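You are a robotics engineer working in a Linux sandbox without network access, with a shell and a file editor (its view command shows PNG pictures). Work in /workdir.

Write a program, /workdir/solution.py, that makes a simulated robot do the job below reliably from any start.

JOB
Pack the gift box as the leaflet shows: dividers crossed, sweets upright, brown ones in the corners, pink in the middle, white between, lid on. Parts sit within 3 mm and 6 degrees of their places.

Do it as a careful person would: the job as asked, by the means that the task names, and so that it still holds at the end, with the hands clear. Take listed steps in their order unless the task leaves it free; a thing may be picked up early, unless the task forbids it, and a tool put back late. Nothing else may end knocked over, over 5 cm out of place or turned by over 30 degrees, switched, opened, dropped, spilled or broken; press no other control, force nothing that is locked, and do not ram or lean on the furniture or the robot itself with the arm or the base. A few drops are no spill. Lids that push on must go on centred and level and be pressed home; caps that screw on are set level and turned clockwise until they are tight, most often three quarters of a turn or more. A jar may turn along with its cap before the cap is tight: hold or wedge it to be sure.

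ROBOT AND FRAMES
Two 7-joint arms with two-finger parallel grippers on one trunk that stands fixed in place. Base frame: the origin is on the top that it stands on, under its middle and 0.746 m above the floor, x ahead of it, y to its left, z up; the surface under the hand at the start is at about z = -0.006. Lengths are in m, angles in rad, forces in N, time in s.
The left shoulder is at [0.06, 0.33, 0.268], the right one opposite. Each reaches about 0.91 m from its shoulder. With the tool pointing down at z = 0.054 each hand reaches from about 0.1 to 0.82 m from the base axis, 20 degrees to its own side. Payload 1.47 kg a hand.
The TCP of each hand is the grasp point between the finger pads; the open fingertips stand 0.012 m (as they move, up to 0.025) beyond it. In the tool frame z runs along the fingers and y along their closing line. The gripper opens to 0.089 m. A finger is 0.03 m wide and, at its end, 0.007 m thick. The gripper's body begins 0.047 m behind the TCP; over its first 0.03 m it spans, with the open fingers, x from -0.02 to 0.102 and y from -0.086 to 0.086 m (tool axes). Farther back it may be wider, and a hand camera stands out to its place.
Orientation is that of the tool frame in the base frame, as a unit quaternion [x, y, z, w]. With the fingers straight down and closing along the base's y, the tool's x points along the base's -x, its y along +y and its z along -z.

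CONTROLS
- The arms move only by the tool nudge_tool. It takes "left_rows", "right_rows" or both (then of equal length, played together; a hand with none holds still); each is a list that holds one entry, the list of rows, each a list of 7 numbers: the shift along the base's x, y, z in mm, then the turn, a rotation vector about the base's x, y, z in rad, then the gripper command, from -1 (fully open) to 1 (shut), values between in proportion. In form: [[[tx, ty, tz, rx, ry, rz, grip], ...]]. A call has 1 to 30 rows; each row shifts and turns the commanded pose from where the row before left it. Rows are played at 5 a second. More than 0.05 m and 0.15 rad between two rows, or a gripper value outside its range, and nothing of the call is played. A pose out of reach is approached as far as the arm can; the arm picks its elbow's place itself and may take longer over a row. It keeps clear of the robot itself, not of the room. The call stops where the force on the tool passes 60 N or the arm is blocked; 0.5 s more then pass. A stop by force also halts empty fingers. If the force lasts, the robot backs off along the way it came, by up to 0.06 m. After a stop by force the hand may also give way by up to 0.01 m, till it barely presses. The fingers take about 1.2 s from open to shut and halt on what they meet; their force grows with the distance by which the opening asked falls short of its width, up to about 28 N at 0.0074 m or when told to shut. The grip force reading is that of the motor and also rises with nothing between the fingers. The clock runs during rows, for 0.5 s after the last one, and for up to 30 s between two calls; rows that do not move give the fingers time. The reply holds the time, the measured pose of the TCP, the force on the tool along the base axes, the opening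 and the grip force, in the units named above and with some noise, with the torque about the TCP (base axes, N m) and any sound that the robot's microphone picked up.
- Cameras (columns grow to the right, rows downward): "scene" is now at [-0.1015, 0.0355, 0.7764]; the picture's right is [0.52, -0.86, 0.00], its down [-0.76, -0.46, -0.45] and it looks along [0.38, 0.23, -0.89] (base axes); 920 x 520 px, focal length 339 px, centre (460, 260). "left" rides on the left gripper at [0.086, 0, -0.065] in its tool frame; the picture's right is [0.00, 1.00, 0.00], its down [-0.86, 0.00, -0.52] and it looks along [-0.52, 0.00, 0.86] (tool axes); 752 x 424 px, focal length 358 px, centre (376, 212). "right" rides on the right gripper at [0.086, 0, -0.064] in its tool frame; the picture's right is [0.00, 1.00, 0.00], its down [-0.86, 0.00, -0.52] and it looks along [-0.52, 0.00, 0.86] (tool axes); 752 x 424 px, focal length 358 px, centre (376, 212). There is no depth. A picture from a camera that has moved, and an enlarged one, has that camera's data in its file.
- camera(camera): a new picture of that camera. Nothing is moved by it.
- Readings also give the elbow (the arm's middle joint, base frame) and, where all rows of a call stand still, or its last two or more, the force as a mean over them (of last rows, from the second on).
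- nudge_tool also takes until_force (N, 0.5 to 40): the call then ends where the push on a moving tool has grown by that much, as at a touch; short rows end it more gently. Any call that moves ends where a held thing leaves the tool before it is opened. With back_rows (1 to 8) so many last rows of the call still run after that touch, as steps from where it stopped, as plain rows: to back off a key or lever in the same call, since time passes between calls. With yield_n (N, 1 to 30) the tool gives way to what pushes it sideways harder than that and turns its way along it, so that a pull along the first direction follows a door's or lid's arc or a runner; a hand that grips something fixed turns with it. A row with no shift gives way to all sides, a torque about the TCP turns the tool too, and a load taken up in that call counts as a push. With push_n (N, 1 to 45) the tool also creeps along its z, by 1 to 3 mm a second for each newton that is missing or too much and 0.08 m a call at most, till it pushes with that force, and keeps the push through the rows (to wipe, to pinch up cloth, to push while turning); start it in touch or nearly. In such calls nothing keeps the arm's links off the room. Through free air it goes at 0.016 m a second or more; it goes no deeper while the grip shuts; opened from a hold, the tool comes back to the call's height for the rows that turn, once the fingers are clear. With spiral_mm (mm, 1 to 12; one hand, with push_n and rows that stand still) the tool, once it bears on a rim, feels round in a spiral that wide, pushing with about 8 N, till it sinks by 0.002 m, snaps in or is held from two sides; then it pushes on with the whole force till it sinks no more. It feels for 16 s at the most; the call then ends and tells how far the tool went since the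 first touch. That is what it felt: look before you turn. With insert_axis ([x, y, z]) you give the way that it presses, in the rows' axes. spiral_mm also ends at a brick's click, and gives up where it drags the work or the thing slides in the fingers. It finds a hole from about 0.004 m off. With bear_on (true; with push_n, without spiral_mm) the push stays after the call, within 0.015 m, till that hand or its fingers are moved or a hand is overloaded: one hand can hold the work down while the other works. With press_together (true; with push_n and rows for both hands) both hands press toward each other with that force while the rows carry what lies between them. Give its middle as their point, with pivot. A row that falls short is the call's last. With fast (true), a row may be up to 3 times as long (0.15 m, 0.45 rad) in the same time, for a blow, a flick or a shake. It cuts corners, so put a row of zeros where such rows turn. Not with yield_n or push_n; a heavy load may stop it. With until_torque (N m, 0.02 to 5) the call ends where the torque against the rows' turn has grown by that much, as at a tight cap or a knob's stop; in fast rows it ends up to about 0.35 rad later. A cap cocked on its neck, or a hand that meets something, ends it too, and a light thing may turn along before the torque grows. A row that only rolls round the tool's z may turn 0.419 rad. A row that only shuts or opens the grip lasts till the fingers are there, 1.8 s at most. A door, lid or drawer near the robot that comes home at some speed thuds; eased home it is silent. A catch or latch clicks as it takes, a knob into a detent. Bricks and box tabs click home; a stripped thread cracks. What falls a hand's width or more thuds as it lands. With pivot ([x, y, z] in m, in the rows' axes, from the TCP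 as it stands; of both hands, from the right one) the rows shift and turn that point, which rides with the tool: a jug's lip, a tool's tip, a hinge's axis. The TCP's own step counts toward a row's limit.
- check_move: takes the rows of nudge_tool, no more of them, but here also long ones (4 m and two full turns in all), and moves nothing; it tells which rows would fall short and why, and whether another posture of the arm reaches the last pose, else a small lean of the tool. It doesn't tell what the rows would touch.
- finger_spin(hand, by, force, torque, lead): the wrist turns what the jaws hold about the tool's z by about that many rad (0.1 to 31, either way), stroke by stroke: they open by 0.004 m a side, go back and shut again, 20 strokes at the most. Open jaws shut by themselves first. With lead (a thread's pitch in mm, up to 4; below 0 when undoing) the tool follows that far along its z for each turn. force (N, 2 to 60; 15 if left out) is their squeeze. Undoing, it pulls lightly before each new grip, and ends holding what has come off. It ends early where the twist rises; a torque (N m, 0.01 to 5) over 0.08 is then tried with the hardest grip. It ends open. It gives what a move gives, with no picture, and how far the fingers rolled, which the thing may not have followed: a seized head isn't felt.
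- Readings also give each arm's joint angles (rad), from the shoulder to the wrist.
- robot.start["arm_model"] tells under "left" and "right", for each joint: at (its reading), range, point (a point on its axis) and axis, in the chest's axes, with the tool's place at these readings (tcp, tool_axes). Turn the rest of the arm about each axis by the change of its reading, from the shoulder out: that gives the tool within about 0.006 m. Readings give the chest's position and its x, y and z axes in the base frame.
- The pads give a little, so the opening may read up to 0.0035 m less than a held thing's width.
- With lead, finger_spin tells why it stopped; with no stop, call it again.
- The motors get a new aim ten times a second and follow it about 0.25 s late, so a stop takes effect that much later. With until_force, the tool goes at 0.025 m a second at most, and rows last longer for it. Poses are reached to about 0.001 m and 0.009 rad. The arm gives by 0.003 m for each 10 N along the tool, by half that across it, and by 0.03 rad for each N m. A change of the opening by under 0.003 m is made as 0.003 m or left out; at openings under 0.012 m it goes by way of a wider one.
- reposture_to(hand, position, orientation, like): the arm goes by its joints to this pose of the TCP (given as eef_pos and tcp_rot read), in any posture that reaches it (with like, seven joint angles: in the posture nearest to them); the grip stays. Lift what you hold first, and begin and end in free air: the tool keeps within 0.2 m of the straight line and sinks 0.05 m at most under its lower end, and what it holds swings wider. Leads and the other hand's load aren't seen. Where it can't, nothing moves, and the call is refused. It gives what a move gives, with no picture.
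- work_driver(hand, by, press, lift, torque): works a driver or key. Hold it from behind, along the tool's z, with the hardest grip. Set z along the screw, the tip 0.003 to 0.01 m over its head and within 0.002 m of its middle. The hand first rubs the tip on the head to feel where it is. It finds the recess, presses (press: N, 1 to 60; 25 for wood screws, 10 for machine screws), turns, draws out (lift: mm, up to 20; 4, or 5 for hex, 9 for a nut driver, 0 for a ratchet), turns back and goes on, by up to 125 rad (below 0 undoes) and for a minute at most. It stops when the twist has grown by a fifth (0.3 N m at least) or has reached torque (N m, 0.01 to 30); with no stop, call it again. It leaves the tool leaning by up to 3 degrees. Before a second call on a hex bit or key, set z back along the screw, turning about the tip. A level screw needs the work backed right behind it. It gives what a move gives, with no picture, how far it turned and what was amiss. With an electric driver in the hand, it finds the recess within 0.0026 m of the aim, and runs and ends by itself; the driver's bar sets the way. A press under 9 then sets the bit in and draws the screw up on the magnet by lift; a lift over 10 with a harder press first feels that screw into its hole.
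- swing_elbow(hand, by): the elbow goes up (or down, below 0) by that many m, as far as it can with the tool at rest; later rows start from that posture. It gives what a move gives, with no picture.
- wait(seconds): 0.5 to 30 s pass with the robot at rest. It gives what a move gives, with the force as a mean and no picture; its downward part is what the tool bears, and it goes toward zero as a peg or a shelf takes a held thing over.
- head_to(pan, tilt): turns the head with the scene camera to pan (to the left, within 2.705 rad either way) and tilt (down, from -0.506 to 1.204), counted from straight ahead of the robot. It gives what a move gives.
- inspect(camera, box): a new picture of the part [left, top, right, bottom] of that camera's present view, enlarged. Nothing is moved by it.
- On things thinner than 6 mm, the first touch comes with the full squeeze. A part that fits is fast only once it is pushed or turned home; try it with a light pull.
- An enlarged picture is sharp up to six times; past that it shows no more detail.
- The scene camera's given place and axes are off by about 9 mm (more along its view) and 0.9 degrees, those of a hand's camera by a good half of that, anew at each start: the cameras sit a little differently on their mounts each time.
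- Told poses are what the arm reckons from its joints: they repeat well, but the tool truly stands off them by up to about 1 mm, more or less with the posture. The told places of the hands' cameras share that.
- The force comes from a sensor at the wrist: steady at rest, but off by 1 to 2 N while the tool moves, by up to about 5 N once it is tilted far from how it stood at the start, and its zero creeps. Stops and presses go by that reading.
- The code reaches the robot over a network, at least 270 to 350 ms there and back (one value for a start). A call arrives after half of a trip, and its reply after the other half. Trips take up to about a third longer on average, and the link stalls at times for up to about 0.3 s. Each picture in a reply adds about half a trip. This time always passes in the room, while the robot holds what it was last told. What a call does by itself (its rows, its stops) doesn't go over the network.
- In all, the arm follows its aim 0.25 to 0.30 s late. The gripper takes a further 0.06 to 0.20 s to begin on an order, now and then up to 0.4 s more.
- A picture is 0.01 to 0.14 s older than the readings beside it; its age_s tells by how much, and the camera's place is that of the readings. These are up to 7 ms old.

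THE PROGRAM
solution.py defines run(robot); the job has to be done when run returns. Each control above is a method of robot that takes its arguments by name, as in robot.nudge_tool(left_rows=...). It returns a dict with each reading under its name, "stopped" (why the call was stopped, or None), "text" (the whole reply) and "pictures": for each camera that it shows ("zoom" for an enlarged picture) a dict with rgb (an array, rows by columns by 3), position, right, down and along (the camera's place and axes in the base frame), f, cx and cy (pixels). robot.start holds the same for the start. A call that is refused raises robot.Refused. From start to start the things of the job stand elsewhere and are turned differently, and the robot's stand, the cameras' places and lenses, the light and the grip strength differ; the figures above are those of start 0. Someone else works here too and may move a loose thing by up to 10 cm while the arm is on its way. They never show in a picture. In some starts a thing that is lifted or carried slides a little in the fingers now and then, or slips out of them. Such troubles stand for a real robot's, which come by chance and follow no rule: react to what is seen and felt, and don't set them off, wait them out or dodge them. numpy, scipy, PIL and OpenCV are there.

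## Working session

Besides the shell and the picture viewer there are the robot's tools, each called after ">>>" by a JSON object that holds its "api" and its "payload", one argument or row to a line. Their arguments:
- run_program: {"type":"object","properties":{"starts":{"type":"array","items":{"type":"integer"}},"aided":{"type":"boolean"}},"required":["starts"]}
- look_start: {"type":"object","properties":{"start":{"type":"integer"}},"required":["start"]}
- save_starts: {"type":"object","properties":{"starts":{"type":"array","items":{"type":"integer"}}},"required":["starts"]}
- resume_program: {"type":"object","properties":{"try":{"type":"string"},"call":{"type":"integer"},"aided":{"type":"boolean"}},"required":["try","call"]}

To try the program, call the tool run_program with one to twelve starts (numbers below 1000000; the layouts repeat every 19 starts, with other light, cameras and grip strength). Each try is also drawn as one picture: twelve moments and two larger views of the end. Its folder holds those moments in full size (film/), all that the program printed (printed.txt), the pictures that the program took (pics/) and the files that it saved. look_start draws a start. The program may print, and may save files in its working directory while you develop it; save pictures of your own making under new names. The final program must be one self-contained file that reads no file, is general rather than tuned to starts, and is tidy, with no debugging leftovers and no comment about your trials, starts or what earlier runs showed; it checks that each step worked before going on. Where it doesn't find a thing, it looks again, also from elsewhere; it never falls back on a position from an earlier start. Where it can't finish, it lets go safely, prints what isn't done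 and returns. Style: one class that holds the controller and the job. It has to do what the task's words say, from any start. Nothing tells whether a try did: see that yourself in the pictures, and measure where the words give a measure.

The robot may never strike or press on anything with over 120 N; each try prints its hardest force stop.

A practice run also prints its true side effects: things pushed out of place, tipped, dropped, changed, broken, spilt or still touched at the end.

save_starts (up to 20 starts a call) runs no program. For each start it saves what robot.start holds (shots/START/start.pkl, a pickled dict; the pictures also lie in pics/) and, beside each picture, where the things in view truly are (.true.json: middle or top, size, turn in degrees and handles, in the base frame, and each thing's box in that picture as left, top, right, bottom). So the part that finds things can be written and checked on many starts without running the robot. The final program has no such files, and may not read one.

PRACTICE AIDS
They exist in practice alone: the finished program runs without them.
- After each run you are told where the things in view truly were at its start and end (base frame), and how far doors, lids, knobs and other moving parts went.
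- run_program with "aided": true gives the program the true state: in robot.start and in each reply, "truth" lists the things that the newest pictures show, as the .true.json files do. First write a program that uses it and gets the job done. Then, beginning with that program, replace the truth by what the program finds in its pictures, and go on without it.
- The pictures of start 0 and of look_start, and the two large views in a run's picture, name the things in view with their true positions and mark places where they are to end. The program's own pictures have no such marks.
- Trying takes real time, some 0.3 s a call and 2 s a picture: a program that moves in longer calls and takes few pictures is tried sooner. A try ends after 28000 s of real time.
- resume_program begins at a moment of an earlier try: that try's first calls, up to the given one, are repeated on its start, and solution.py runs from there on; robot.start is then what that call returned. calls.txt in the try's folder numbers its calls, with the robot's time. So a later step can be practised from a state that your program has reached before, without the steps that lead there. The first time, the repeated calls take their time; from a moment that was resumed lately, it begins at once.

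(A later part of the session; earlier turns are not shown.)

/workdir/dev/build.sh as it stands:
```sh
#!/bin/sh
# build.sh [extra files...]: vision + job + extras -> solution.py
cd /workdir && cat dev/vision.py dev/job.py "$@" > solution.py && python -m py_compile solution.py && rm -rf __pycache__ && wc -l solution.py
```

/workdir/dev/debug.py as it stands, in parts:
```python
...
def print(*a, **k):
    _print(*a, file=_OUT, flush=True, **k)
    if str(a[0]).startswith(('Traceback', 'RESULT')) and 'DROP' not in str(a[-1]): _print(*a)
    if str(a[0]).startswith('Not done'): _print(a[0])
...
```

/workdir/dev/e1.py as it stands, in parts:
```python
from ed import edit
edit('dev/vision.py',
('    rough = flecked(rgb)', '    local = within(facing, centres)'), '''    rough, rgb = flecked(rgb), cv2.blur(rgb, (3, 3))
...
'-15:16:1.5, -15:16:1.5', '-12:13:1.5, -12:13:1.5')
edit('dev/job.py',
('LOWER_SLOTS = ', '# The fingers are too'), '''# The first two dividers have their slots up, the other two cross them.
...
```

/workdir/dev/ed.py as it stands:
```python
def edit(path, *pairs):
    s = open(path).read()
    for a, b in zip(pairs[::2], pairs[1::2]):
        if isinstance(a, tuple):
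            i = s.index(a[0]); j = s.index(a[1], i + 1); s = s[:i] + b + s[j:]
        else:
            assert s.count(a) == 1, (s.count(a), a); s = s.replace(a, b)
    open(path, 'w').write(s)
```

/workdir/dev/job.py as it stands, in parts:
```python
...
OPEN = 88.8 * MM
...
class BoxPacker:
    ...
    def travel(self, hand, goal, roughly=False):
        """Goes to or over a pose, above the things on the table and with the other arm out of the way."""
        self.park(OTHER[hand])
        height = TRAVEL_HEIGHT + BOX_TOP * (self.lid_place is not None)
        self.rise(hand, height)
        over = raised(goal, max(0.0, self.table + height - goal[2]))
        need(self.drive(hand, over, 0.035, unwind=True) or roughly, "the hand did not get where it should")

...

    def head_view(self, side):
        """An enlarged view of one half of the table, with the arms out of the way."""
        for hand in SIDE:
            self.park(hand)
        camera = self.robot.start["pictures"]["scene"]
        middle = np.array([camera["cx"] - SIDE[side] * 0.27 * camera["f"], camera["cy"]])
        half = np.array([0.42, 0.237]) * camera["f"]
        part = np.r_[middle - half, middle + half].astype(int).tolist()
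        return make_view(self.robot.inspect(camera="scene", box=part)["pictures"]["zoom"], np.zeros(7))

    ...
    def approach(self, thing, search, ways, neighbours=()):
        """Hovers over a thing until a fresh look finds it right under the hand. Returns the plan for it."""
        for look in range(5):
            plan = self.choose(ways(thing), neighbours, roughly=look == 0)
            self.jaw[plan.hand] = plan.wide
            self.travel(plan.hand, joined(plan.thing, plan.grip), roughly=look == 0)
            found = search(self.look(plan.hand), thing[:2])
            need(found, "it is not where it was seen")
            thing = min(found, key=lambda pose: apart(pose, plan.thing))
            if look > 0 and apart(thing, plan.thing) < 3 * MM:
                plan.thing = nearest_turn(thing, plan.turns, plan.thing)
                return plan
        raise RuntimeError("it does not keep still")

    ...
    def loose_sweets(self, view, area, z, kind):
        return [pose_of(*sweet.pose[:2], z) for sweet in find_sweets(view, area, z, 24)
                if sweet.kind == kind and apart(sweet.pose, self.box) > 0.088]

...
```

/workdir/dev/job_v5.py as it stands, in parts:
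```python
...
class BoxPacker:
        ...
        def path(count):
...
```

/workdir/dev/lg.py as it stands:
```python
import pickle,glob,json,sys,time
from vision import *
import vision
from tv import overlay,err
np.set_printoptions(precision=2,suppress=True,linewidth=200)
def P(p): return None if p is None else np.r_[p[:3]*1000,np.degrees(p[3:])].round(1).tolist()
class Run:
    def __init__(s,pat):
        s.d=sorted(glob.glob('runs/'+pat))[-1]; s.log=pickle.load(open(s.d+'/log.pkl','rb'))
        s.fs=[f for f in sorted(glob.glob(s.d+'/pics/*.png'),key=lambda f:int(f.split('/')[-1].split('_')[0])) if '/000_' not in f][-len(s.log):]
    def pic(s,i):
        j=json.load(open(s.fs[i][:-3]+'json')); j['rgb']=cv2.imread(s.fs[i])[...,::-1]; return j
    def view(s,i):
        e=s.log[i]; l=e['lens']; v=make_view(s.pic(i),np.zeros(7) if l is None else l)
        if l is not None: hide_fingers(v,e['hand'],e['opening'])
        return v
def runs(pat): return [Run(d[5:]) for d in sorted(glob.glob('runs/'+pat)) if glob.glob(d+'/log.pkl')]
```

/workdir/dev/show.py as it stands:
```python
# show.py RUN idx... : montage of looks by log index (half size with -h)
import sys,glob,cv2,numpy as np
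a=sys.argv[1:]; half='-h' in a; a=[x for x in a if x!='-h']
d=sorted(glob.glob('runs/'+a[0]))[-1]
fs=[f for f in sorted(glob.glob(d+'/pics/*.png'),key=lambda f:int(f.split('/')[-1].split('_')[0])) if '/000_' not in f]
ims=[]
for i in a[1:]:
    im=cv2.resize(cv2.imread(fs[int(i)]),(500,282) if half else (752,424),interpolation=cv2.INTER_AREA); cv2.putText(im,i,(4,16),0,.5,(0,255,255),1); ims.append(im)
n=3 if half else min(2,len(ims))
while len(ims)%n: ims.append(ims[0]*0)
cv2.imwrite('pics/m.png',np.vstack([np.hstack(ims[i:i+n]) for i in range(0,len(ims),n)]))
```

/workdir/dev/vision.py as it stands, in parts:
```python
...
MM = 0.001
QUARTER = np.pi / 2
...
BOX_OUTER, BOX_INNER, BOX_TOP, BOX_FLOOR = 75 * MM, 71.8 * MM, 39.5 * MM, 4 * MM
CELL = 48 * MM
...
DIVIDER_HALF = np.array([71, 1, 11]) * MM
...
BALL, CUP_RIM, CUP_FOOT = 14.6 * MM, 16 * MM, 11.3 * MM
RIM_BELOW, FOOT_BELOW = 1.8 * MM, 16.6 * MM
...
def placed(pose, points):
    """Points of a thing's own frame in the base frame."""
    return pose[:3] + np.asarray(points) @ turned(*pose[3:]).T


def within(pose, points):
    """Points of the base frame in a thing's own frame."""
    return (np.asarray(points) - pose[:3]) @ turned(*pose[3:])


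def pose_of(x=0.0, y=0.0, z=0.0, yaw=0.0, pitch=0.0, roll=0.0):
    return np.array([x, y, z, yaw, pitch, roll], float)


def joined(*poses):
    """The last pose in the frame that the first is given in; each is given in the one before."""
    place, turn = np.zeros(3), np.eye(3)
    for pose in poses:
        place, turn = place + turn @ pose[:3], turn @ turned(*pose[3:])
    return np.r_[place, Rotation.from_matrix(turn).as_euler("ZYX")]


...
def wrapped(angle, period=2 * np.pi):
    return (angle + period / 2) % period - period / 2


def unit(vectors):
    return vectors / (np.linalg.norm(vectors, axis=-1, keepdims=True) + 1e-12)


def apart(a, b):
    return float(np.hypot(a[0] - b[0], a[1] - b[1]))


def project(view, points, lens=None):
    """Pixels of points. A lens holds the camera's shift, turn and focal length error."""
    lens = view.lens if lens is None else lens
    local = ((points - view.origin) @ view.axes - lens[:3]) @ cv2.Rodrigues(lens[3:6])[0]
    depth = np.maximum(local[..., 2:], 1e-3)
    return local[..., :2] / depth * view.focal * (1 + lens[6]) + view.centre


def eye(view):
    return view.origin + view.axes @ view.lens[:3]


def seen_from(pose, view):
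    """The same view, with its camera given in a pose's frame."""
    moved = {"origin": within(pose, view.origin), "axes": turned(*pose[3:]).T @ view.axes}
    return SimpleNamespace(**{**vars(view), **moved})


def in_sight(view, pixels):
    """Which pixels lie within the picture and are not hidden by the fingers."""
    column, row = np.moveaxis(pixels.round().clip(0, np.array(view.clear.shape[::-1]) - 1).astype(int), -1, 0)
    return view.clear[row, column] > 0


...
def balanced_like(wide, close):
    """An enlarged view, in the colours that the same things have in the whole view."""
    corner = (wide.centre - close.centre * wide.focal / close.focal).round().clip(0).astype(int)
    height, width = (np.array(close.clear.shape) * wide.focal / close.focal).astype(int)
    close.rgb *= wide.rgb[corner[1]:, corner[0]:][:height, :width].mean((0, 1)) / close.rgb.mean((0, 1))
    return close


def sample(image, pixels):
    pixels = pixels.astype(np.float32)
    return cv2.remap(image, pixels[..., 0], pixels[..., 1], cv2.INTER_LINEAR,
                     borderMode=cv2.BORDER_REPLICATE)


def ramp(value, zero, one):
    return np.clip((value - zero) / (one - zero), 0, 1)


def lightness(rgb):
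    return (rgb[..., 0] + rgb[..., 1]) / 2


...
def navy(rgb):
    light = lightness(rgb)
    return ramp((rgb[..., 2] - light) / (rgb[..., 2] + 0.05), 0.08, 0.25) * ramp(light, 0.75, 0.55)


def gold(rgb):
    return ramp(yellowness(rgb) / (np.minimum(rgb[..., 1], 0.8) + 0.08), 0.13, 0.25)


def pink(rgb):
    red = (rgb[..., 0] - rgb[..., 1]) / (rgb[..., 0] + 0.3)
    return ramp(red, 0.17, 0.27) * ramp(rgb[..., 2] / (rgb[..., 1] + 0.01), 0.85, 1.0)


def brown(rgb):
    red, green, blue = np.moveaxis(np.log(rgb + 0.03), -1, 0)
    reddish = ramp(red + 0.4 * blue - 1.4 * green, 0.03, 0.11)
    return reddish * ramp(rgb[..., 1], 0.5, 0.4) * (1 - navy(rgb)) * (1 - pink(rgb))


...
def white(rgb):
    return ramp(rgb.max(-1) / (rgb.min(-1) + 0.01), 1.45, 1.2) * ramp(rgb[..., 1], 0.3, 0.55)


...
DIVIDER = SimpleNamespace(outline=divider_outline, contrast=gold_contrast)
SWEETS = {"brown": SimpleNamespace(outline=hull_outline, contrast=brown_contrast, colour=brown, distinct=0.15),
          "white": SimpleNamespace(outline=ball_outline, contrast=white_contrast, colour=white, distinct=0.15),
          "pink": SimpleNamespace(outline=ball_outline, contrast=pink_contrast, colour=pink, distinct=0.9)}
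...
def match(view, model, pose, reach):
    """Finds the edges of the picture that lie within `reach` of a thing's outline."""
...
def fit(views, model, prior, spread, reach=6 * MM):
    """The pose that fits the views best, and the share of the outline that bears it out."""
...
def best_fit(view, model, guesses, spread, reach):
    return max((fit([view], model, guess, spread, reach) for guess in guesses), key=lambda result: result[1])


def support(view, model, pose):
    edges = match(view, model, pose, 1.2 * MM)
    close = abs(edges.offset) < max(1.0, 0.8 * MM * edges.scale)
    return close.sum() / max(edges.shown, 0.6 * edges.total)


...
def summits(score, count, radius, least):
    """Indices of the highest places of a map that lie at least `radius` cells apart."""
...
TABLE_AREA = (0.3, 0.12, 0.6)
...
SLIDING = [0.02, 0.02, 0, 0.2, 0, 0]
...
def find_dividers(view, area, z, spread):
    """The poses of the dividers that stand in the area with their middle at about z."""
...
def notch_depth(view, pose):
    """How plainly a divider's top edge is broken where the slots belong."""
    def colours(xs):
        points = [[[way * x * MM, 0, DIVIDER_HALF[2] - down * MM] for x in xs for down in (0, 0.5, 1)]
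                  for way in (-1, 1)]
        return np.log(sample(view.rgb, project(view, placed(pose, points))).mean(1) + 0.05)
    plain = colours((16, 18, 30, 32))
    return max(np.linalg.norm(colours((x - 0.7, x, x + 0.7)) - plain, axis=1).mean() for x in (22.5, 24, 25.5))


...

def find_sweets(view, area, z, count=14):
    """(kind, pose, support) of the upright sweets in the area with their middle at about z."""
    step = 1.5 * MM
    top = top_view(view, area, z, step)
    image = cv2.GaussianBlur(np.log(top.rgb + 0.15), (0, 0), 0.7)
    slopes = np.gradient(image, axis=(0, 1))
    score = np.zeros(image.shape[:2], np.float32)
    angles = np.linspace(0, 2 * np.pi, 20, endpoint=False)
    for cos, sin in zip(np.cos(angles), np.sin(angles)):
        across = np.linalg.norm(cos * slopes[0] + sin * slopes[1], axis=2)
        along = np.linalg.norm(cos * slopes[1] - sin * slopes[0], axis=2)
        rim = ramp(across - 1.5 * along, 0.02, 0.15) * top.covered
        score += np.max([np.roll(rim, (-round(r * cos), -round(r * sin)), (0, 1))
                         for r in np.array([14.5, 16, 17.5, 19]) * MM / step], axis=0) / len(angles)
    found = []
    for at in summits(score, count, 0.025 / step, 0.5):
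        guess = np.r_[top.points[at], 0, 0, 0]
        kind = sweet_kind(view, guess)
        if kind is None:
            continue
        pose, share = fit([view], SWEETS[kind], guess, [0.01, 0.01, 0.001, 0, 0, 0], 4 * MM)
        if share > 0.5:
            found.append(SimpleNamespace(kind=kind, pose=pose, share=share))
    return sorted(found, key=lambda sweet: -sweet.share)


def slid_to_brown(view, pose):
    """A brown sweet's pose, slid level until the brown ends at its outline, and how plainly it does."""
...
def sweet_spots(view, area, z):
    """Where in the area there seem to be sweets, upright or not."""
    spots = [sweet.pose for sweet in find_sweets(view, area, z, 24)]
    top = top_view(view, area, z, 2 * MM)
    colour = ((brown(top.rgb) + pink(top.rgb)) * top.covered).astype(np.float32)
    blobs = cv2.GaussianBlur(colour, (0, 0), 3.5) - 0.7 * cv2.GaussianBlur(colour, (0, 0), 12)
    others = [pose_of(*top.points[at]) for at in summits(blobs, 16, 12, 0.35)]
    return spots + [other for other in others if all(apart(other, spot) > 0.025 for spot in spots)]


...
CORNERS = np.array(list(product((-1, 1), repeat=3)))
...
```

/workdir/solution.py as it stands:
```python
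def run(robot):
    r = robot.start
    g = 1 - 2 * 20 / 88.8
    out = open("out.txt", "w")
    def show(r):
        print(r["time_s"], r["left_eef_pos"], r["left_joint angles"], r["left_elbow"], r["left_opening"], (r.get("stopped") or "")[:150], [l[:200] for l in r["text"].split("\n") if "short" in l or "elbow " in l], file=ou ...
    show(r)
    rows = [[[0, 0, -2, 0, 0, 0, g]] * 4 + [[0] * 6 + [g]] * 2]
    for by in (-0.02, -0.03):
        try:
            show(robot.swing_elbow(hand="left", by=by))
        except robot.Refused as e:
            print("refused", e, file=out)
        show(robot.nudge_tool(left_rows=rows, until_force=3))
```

```bash
cd /workdir && python - <<'E'
import sys; sys.path.insert(0,'dev')
from ed import edit
edit('dev/vision.py','1.45, 1.2) * ramp(rgb[..., 1], 0.3, 0.55)','1.6, 1.3) * ramp(rgb[..., 1], 0.18, 0.38)')
E
cat > dev/marg.py <<'E'
import os; os.environ['OMP_NUM_THREADS']=os.environ['OPENBLAS_NUM_THREADS']='1'
from lg import *
import re
from multiprocessing import Pool
cv2.setNumThreads(0)
def one(d):
    r=Run(d[5:]); out=[]; cur=None; plan=None; kind=None
    for l in open(d+'/debug.txt'):
        m=re.match(r'   look (\d+) .* (\w+)$',l)
        if m:
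            i=int(m.group(1))
            if r.log[i]['zoom']: z=i
            else: cur=i
            if m.group(2)=='approach' and kind:
                v=r.view(i); f=[s for s in find_sweets(v,(*plan[:2],.055),plan[2],24) if apart(s.pose,plan)<.02]
                if f:
                    s=f[0]; cap=unit(unit(within(s.pose,eye(v)))+[0,0,.6]); grid=np.mgrid[-1:1:5j,-1:1:5j,-1:1:5j].reshape(3,-1).T
                    rgb=sample(v.rgb,project(v,placed(s.pose,BALL*unit(cap+.4*grid)))[None])[0]
                    plain=(1-gold(rgb))*(1-navy(rgb))*(1-pink(rgb))
                    sh={"pink":pink(rgb).mean(),"white":(plain*(lightness(rgb)>.5)).mean(),"brown":(plain*brown(rgb)*(rgb[:,0]>1.08*rgb[:,1])).mean()}
                    out+=[('tray fit '+kind,s.share,d[-3:],i),('tray colour '+kind,sh[kind],d[-3:],i)]
                    if kind=='white': out.append(('tray white lightness',np.median(lightness(rgb)),d[-3:],i))
                else: out.append(('tray missing '+kind,0,d[-3:],i))
        m=re.match(r'>> (pack_\w+|put_lid) \[(\((.*), (.*)\))?',l)
        if m: kind=['pink','white','brown'][abs(int(m.group(3)))+abs(int(m.group(4)))] if m.group(2) else None
        m=re.match(r'  plan \w+ (\[.*?\])',l)
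        if m: plan=np.array(eval(m.group(1)))/1000
        m=re.match(r'    fit (\w+) (\w+) (\[.*?\]) .* ([\d.]+)$',l)
        if m:
            out.append((m.group(1),float(m.group(4)),d[-3:],cur))
            if m.group(2)=='BOX': p=np.array(eval(m.group(3))); box=np.r_[p[:2]/1000,r.log[cur]['table'],r.log[cur]['box'][3]+wrapped(np.radians(p[3])-r.log[cur]['box'][3],QUARTER),0,0]
        m=re.match(r'  OFFSET (\w+) \((.*), (.*)\) ',l)
        if m:
            c=np.array([int(m.group(2)),int(m.group(3))]); k=['pink','white','brown'][abs(c).sum()]
            place=pose_of(*c*CELL,BOX_FLOOR+FOOT_BELOW); v=r.view(cur)
            s=slid_to_brown(seen_from(box,balanced_like(v,r.view(z))),place)[1] if k=='brown' else fit([seen_from(box,v)],SWEETS[k],place,[.005,.005,0,0,0,0])[1]
            out.append(('offset '+k,s,d[-3:],cur))
    return out
if __name__=='__main__':
    D=sum((sorted(glob.glob('runs/'+p)) for p in sys.argv[1:]),[]); R={}
    for o in sum(Pool(2).map(one,D),[]): R.setdefault(o[0],[]).append(o[1:])
    for k in sorted(R): v=sorted(R[k]); print(k,len(v),'med %.2f'%v[len(v)//2][0],' '.join('%.2f@%s:%s'%x for x in v[:7]))
E
time python dev/marg.py '070_*' '082_*' '084_*'
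```

```text
measure_box 1732 med 0.79 0.45@210:82 0.48@209:92 0.50@215:70 0.51@210:81 0.51@315:77 0.52@215:84 0.53@192:78
measure_lid 159 med 0.97 0.72@306:127 0.79@194:120 0.82@205:119 0.82@205:123 0.82@300:159 0.82@300:160 0.83@205:121
offset brown 395 med 0.68 0.34@205:86 0.36@301:115 0.38@310:151 0.41@306:101 0.41@300:115 0.41@301:103 0.41@241:98
offset pink 111 med 1.00 0.70@205:47 0.70@300:42 0.73@192:52 0.77@195:39 0.77@310:76 0.78@314:38 0.80@304:39
offset white 420 med 0.98 0.75@200:49 0.75@302:49 0.77@198:112 0.77@199:51 0.77@200:50 0.77@206:62 0.77@222:55
pack_divider 146 med 0.68 0.25@300:33 0.27@206:18 0.27@242:20 0.27@301:18 0.45@215:10 0.45@312:29 0.47@312:23
put_lid 36 med 1.00 0.94@223:99 0.97@241:116 0.98@199:125 0.98@201:327 0.98@314:153 0.99@237:112 0.99@300:161
tray colour brown 279 med 0.99 0.86@205:76 0.87@241:89 0.87@241:88 0.88@205:83 0.88@209:120 0.88@301:111 0.89@301:112
tray colour pink 70 med 0.98 0.90@206:37 0.92@237:36 0.93@205:43 0.93@300:38 0.93@205:44 0.93@300:39 0.94@237:35
tray colour white 284 med 1.00 0.96@209:80 0.98@209:79 0.99@209:60 0.99@209:59 1.00@241:57 1.00@201:181 1.00@304:63
tray fit brown 279 med 1.00 0.85@237:75 0.90@237:74 0.90@301:78 0.92@198:115 0.92@223:80 0.92@301:77 0.92@310:148
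tray fit pink 70 med 1.00 0.97@197:35 0.98@194:34 0.98@205:44 0.98@209:35 0.98@227:35 0.98@241:35 1.00@192:48
tray fit white 284 med 1.00 0.53@311:41 0.55@311:60 0.83@315:56 0.87@197:51 0.87@237:51 0.87@242:56 0.87@309:52
tray missing brown 10 med 0.00 0.00@205:82 0.00@206:69 0.00@206:75 0.00@206:89 0.00@206:95 0.00@210:91 0.00@215:61
tray missing pink 4 med 0.00 0.00@195:35 0.00@206:36 0.00@212:38 0.00@215:34
tray missing white 15 med 0.00 0.00@195:41 0.00@195:56 0.00@206:48 0.00@206:53 0.00@206:58 0.00@206:63 0.00@212:44
tray white lightness 284 med 1.08 0.79@198:108 0.81@206:59 0.85@237:46 0.85@237:47 0.86@198:109 0.86@200:41 0.86@223:56
real	0m39.068s
user	1m4.949s
sys	0m3.705s
```

```bash
cd /workdir && grep -B9 -A12 "RESULT trouble.*call 226 " runs/084_start311/debug.txt | cut -c1-110;  grep -B3 -A4 "look 60 " runs/084_start311/debug.txt | cut -c1-110; python - <<'E'
import pickle
L=pickle.load(open('runs/084_start311/log.pkl','rb'))
for i in (41,42,60): print(i,[t['centre'][:2] for t in L[i]['truth'] if 'coco' in t['name']])
E
python dev/show.py 084_start311 41 42 60 -h
```

```text
   TRUTH no truth
>> pack_sweet [(0, 1)] call 213 t 450.5
   look 39 call 217 scene sightings
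  plan right [390.0, -189.5, 16.2, 90.0, 0.0, 0.0] [-0.0, 0.0, -11.5, 180.0, 0.0, 0.0] [0.0, 48.0, 20.6, 90.0,
   look 40 call 220 right approach
  plan right [406.8, -202.5, 16.2, 90.0, 0.0, 0.0] [-0.0, 0.0, -11.5, 180.0, 0.0, 0.0] [0.0, 48.0, 20.6, 90.0,
   look 41 call 223 right approach
  plan right [407.2, -198.1, 16.2, 90.0, 0.0, 0.0] [-0.0, 0.0, -11.5, 180.0, 0.0, 0.0] [0.0, 48.0, 20.6, 90.0,
   look 42 call 226 right approach
RESULT trouble pack_sweet [(0, 1)] call 226 it is not where it was seen
>> recover [] call 226 t 474.1
   TRUTH no truth
>> pack_sweet [(0, 1)] call 226 t 474.1
  plan right [320.0, -241.9, 16.2, 90.0, 0.0, 0.0] [-0.0, 0.0, -11.5, 180.0, 0.0, 0.0] [0.0, 48.0, 20.6, 90.0,
   look 43 call 229 right approach
  plan right [332.7, -254.3, 16.2, 90.0, 0.0, 0.0] [-0.0, 0.0, -11.5, 180.0, 0.0, 0.0] [0.0, 48.0, 20.6, 90.0,
   look 44 call 232 right approach
>> take [] call 232 t 479.3
    settle [0.7, -0.3, 0.1, 0.3, -0.1, -0.2] jaw 44.4/0.0
    jaw 27.0 -> 31.7/9.9
>> line_up [] call 239 t 494.6
   look 45 call 242 right line_up
   look 58 call 312 scene sightings
   look 59 call 314 right sightings
  plan right [407.5, -202.6, 16.2, -90.0, 0.0, 0.0] [-0.0, 0.0, -11.5, 0.0, 0.0, 0.0] [0.0, -48.0, 20.6, -90.0
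   look 60 call 317 right approach
  plan right [406.6, -202.5, 16.2, -90.0, 0.0, 0.0] [-0.0, 0.0, -11.5, 0.0, 0.0, 0.0] [0.0, -48.0, 20.6, -90.0
   look 61 call 320 right approach
>> take [] call 320 t 638.7
    settle [0.0, -0.4, -0.2, 0.2, 0.1, -0.2] jaw 43.7/0.1
41 []
42 []
60 [[0.229, 0.045], [0.279, 0.089], [0.324, 0.04], [0.407, -0.202]]
```

View /workdir/pics/m.png

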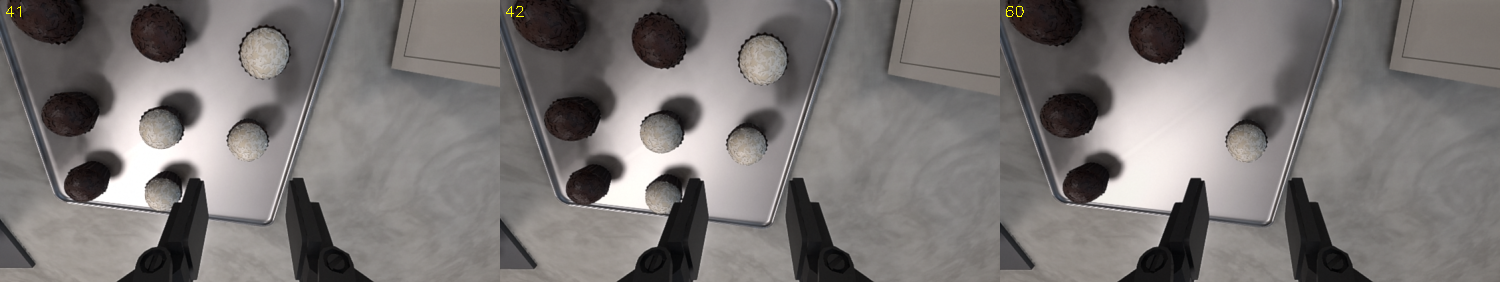

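```bash
cd /workdir && cat > dev/t311.py <<'E'
from lg import *
r=Run('084_start311'); f=vision.fit
def spy(v,m,g,*a):
    o=f(v,m,g,*a); print('  ',P(g)[:3],P(o[0])[:3],round(o[1],2)); return o
vision.fit=spy
for i,c in ((41,(.4068,-.2025)),(42,(.4072,-.1981)),(60,(.4075,-.2026)),(61,(.4066,-.2025))):
    print(i); v=r.view(i); find_sweets(v,(*c,.055),.0162,24)
    print('   true',round(f([v],SWEETS['white'],pose_of(.4068,-.2025,.0162),[.01,.01,.001,0,0,0],.004)[1],2))
E
python dev/t311.py
```

```text
41
   [407.3, -196.0, 16.2] [407.2, -198.2, 15.6] 0.53
   [458.3, -188.5, 16.2] [460.8, -189.7, 16.4] 0.23
   true 0.9
42
   [458.7, -185.6, 16.2] [461.4, -185.3, 16.3] 0.22
   true 0.9
60
   [408.0, -196.1, 16.2] [407.1, -198.1, 15.9] 0.55
   true 0.9
61
   [405.6, -200.5, 16.2] [406.7, -202.6, 14.3] 0.92
   true 0.92
```

```bash
cd /workdir && cat > dev/tsw.py <<'E'
import os; os.environ['OMP_NUM_THREADS']=os.environ['OPENBLAS_NUM_THREADS']='1'
from lg import *
import inspect,re
from multiprocessing import Pool
cv2.setNumThreads(0)
K=dict(cho='brown',coc='white',str='pink')
src=inspect.getsource(find_sweets)
for a,b in zip(sys.argv[1::2],sys.argv[2::2]):
    assert a in src,a; src=src.replace(a,b)
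exec(src,vars(vision))
def one(d):
    r=Run(d[5:]); out=[]; T=None
    for i,e in enumerate(r.log):
        if e['where'] not in('approach','sightings','head_view') or len(r.log[i]['truth'] or [])==0 or e['box'] is None or i<8: continue
        T=[t for t in e['truth'] if t['name'].endswith('sweet')]
        if any(t['tilt'] for t in T): continue
        z=e['table']+.0209; v=r.view(i); head=e['cam']=='scene'
        area=TABLE_AREA if e['where']!='approach' else (*e['hand'][:2],.055)
        want=[t for t in T if apart(t['centre'],e['box'])>.09 and apart(t['centre'],area)<area[2]-.025 and in_sight(v,project(v,np.array(t['centre'])+CORNERS*.015)).all()]
        if not want: continue
        t0=time.process_time(); F=[s for s in vision.find_sweets(v,area,z,24) if apart(s.pose,e['box'])>.088]; t0=time.process_time()-t0
        w='head' if head else e['where']; out.append((w+' time',t0,0,d[-3:],i))
        for t in want:
            m=[s for s in F if s.kind==K[t['name'][:3]] and apart(s.pose,t['centre'])<(.035 if head else .012)]
            out.append((w+' '+K[t['name'][:3]],m[0].share if m else 0,apart(m[0].pose,t['centre'])*1000 if m else 0,d[-3:],i))
        for s in F:
            if all(K[t['name'][:3]]!=s.kind or apart(s.pose,t['centre'])>.035 for t in T): out.append((w+' false',s.share,0,d[-3:],i))
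    return out
if __name__=='__main__':
    D=sorted(glob.glob('runs/084_*')+glob.glob('runs/061_*')+glob.glob('runs/06[46]_*')); R={}
    for o in sum(Pool(2).map(one,[d for d in D if os.path.exists(d+'/log.pkl')]),[]): R.setdefault(o[0],[]).append(o[1:])
    for k in sorted(R):
        s=np.array([x[0] for x in R[k]]); print(k,len(s),'hist',np.histogram(s,[0,.1,.6,.7,.8,.9,1.01,9])[0],'max err %.1f'%max(x[1] for x in R[k]))
E
python dev/tsw.py; echo; python dev/tsw.py "step, 0.5)" "step, 0.4)" "fit([view], SWEETS[kind], guess," "best_fit(view, SWEETS[kind], [guess + pose_of(*way) * 4 * MM for way in ((0, 0), (1, 0), (-1, 0), (0, 1), (0, -1))],"
```

```text
approach brown 204 hist [  0   0   0   0   1 203   0] max err 2.2
approach false 4 hist [0 4 0 0 0 0 0] max err 0.0
approach pink 34 hist [ 0  0  0  0  0 34  0] max err 1.5
approach time 437 hist [437   0   0   0   0   0   0] max err 0.0
approach white 199 hist [  2   0   0   0   7 190   0] max err 2.1
head brown 431 hist [  0   0   8   5  13 405   0] max err 23.3
head false 3 hist [0 2 0 0 1 0 0] max err 0.0
head pink 27 hist [ 0  0  0  0  2 25  0] max err 21.1
head time 125 hist [ 0  0  0 25 86 14  0] max err 0.0
head white 242 hist [  0   0   4   9   6 223   0] max err 33.8
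sightings brown 11 hist [ 0  0  0  0  0 11  0] max err 1.4
sightings pink 1 hist [0 0 0 0 0 1 0] max err 0.5
sightings time 4 hist [0 0 0 2 2 0 0] max err 0.0
sightings white 8 hist [0 0 0 0 1 7 0] max err 1.2

approach brown 204 hist [  0   0   0   0   0 204   0] max err 2.2
approach false 19 hist [ 0 19  0  0  0  0  0] max err 0.0
approach pink 34 hist [ 0  0  0  0  0 34  0] max err 1.5
approach time 437 hist [137 300   0   0   0   0   0] max err 0.0
approach white 199 hist [  0   0   0   0   6 193   0] max err 2.1
head brown 431 hist [  0   0   7   5  13 406   0] max err 23.3
head false 11 hist [0 9 1 0 1 0 0] max err 0.0
head pink 27 hist [ 0  0  0  0  1 26  0] max err 21.1
head time 125 hist [  0   0   0   0   0   4 121] max err 0.0
head white 242 hist [  0   0   1   9   9 223   0] max err 33.8
sightings brown 11 hist [ 0  0  0  0  0 11  0] max err 1.4
sightings false 1 hist [0 1 0 0 0 0 0] max err 0.0
sightings pink 1 hist [0 0 0 0 0 1 0] max err 0.5
sightings time 4 hist [0 0 0 0 0 0 4] max err 0.0
sightings white 8 hist [0 0 0 0 1 7 0] max err 1.2
```

```bash
cd /workdir && python - <<'E'
import sys; sys.path.insert(0,'dev')
from ed import edit
edit('dev/vision.py','def find_sweets(view, area, z, count=14):','def find_sweets(view, area, z):',
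'''summits(score, count, 0.025 / step, 0.5):''','''summits(score, 24, 0.025 / step, 0.4):''',
'''        pose, share = fit([view], SWEETS[kind], guess, [0.01, 0.01, 0.001, 0, 0, 0], 4 * MM)
        if share > 0.5:
''','''        guesses = [guess + pose_of(*shift) * MM for shift in ((0, 0), (4, 0), (-4, 0), (0, 4), (0, -4))]
        pose, share = best_fit(view, SWEETS[kind], guesses, [0.01, 0.01, 0.001, 0, 0, 0], 4 * MM)
        if share > 0.57:
''',
'find_sweets(view, area, z, 24)]','find_sweets(view, area, z)]')
edit('dev/job.py','''find_sweets(view, area, z, 24)
                if sweet.kind == kind and apart''','''find_sweets(view, area, z)
                if sweet.kind == kind and sweet.share > 0.66 and apart''')
E
sed -i 's/find_sweets(v,area,z,24)/find_sweets(v,area,z)/' dev/tsw.py; sed -i 's/plan\[2\],24)/plan[2])/' dev/marg.py
python dev/tsw.py | grep -v time; python dev/marg.py '070_*' '082_*' '084_*' | grep -E "tray (fit|miss)"; for a in "084_start306 121" "082_start215 135" ; do set -- $a; grep -B7 -A7 "RESULT trouble.*call $2 " runs/$1/debug.txt | grep -E "plan|look|RESULT" | cut -c1-90; echo; done; grep -l "call 135 it is not\|call 161 it is not" runs/0{70,82}*/debug.txt
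```

```text
approach brown 204 hist [  0   0   0   0   0 204   0] max err 2.2
approach false 2 hist [0 2 0 0 0 0 0] max err 0.0
approach pink 34 hist [ 0  0  0  0  0 34  0] max err 1.5
approach white 199 hist [  0   0   0   0   6 193   0] max err 2.1
head brown 431 hist [  0   0   7   5  13 406   0] max err 23.3
head false 2 hist [0 0 1 0 1 0 0] max err 0.0
head pink 27 hist [ 0  0  0  0  1 26  0] max err 21.1
head white 242 hist [  0   0   1   9   9 223   0] max err 33.8
sightings brown 11 hist [ 0  0  0  0  0 11  0] max err 1.4
sightings pink 1 hist [0 0 0 0 0 1 0] max err 0.5
sightings white 8 hist [0 0 0 0 1 7 0] max err 1.2
tray fit brown 279 med 1.00 0.85@237:75 0.90@237:74 0.90@301:78 0.92@198:115 0.92@223:80 0.92@301:77 0.92@310:148
tray fit pink 70 med 1.00 0.97@197:35 0.98@194:34 0.98@205:44 0.98@209:35 0.98@227:35 1.00@192:48 1.00@192:49
tray fit white 285 med 1.00 0.83@315:56 0.87@197:51 0.87@237:51 0.87@242:56 0.87@309:52 0.90@202:46 0.90@229:50
tray missing brown 10 med 0.00 0.00@205:82 0.00@206:69 0.00@206:75 0.00@206:89 0.00@206:95 0.00@210:91 0.00@215:61
tray missing pink 4 med 0.00 0.00@195:35 0.00@206:36 0.00@212:38 0.00@215:34
tray missing white 14 med 0.00 0.00@195:41 0.00@195:56 0.00@206:48 0.00@206:53 0.00@206:58 0.00@206:63 0.00@212:44
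   look 23 call 118 scene sightings
  plan left [297.8, 338.5, 12.4, -76.9, 0.0, 0.0] [0.0, 0.0, -7.0, 0.0, 0.0, 0.0] [0.0, -2
   look 24 call 121 left approach
RESULT trouble pack_divider [2] call 121 it is not where it was seen
  plan left [254.0, 328.9, 12.4, -77.0, 0.0, 0.0] [0.0, 0.0, -7.0, 0.0, 0.0, 0.0] [0.0, -2
   look 25 call 124 left approach
  plan left [316.3, 337.0, 12.4, -77.8, 0.0, 0.0] [0.0, 0.0, -7.0, 0.0, 0.0, 0.0] [0.0, -2


runs/070_start205/debug.txt
runs/082_start212/debug.txt
```

```bash
cd /workdir && cat > dev/mdiv.py <<'E'
import os; os.environ['OMP_NUM_THREADS']=os.environ['OPENBLAS_NUM_THREADS']='1'
from lg import *
import re,inspect
from multiprocessing import Pool
cv2.setNumThreads(0)
src=inspect.getsource(find_dividers)
for a,b in zip(sys.argv[1::2],sys.argv[2::2]):
    assert a in src,a; src=src.replace(a,b)
exec(src,vars(vision))
def one(d):
    r=Run(d[5:]); out=[]; num=None
    for l in open(d+'/debug.txt'):
        m=re.match(r'>> (pack_\w+|put_lid) \[(\d)?',l)
        if m: num=m.group(2)
        m=re.match(r'  plan \w+ (\[.*?\])',l)
        if m: plan=np.array(eval(m.group(1)))/1000
        m=re.match(r'   look (\d+) .* approach$',l)
        if m and num:
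            i=int(m.group(1)); v=r.view(i); F=vision.find_dividers(v,(*plan[:2],.14),plan[2],SLIDING); F=[f for f in F if apart(f,r.log[i]['box'])>.075]
            N=sorted(round(notch_depth(v,f),2) for f in F); n=int(num)
            out.append((d[-3:],i,n,N,[round(support(v,DIVIDER,f),2) for f in F],min([apart(f,plan) for f in F],default=1)))
    return out
if __name__=='__main__':
    D=sum((sorted(glob.glob('runs/'+p)) for p in ('070_*','082_*','084_*')),[]); O=sum(Pool(2).map(one,D),[])
    print(len(O),'incomplete',sum(len(o[3])!=4-o[2] for o in O))
    for o in O:
        if o[5]>.035: print('none near',o[:3],np.array(o[3]),np.array(o[4]))
    C=[o for o in O if len(o[3])==4-o[2]]
    print('down',np.sort(sum((o[3][:2] for o in C),[]))[-8:],'up',np.sort(sum((o[3][2:] for o in C),[]))[:8],'share',np.percentile(sum((o[4] for o in O),[]),[1,5,10,25,50]))
E
python dev/mdiv.py; python dev/show.py 084_start306 24 25
```

```text
303 incomplete 2
none near ('302', 14, 1) [0.05 0.05 1.1 ] [0.88 0.87 0.8 ]
down [0.49 0.53 0.54 0.55 0.63 0.63 0.7  0.83] up [0.03 0.04 0.05 0.26 0.34 0.39 0.48 0.51] share [0.73 0.81 0.84 0.86 0.88]
```

View /workdir/pics/m.png

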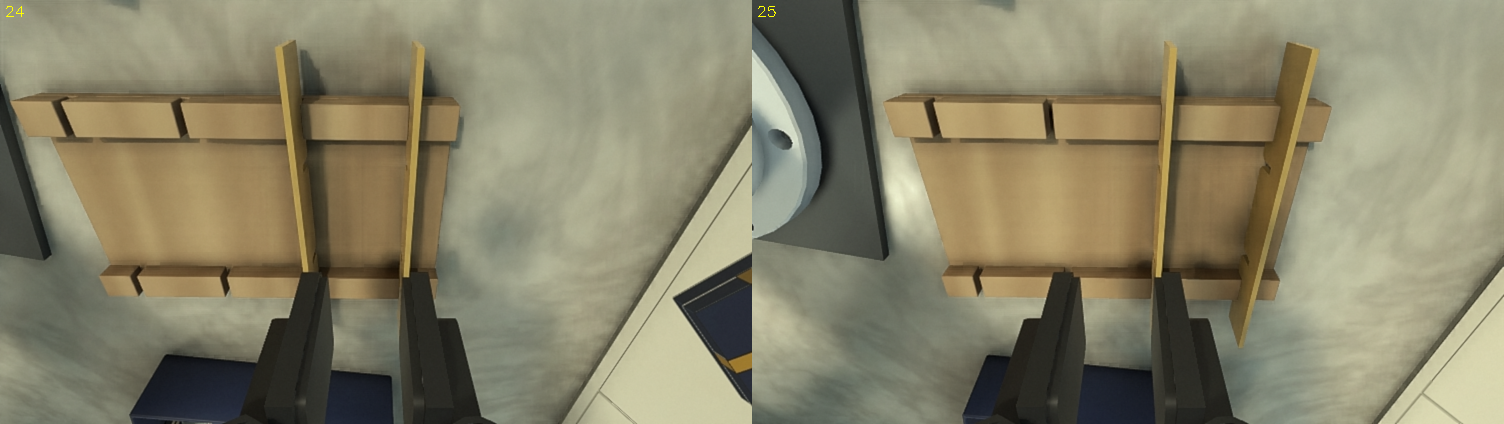

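```bash
cd /workdir && python - <<'E'
import sys; sys.path.insert(0,'dev')
from ed import edit
edit('dev/vision.py','''    """How plainly a divider's top edge is broken where the slots belong."""
    def colours(xs):
        points = [[[way * x * MM, 0, DIVIDER_HALF[2] - down * MM] for x in xs for down in (0, 0.5, 1)]
                  for way in (-1, 1)]
        return np.log(sample(view.rgb, project(view, placed(pose, points))).mean(1) + 0.05)
    plain = colours((16, 18, 30, 32))
    return max(np.linalg.norm(colours((x - 0.7, x, x + 0.7)) - plain, axis=1).mean() for x in (22.5, 24, 25.5))
''','''    """How plainly a divider's top edge is broken where the slots belong, as far as it is in sight."""
    def pixels(xs):
        points = [[[way * x * MM, 0, DIVIDER_HALF[2] - down * MM] for x in xs for down in (0, 0.5, 1)]
                  for way in (-1, 1)]
        return project(view, placed(pose, points))

    def colours(xs):
        return np.log(sample(view.rgb, pixels(xs)).mean(1) + 0.05)

    beside = (16, 18, 30, 32)
    shown = in_sight(view, pixels(beside)).all(1)
    steps = [np.linalg.norm(colours((x - 0.7, x, x + 0.7)) - colours(beside), axis=1) for x in (22.5, 24, 25.5)]
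    return (steps @ shown).max() / max(shown.sum(), 1)
''')
E
cat >> dev/mdiv.py <<'E'
    print([(o[:3],np.array(o[3]).tolist()) for o in C if max(o[3][:2])>.11 or min(o[3][2:],default=1)<.2])
E
python dev/mdiv.py
```

```text
303 incomplete 2
none near ('302', 14, 1) [0.05 0.05 1.1 ] [0.88 0.87 0.8 ]
down [0.09 0.1  0.1  0.1  0.1  0.11 0.13 0.14] up [0.03 0.04 0.05 0.05 0.07 0.26 0.57 0.63] share [0.73 0.81 0.84 0.86 0.88]
[(('198', 14, 1), [0.0, 0.05, 0.07]), (('198', 38, 1), [0.0, 0.05, 0.05]), (('199', 8, 0), [0.02, 0.04, 0.04, 1.03]), (('215', 8, 0), [0.02, 0.03, 0.03, 1.23]), (('229', 8, 0), [0.06, 0.14, 0.94, 1.11]), (('300', 8, 0), [0.04, 0.13, 0.93, 0.95]), (('304', 8, 0), [0.03, 0.05, 0.05, 0.96])]
```

```bash
cd /workdir && python - <<'E'
import sys; sys.path.insert(0,'dev')
from ed import edit
edit('dev/job.py','''            self.jaw[plan.hand] = plan.wide
            self.travel(plan.hand, joined(plan.thing, plan.grip), roughly=look == 0)''','''            self.jaw[plan.hand] = plan.wide if look > 0 else OPEN
            self.travel(plan.hand, joined(plan.thing, plan.grip), roughly=look == 0)''')
E
dev/build.sh dev/debug.py
```

```text
1744 solution.py
```

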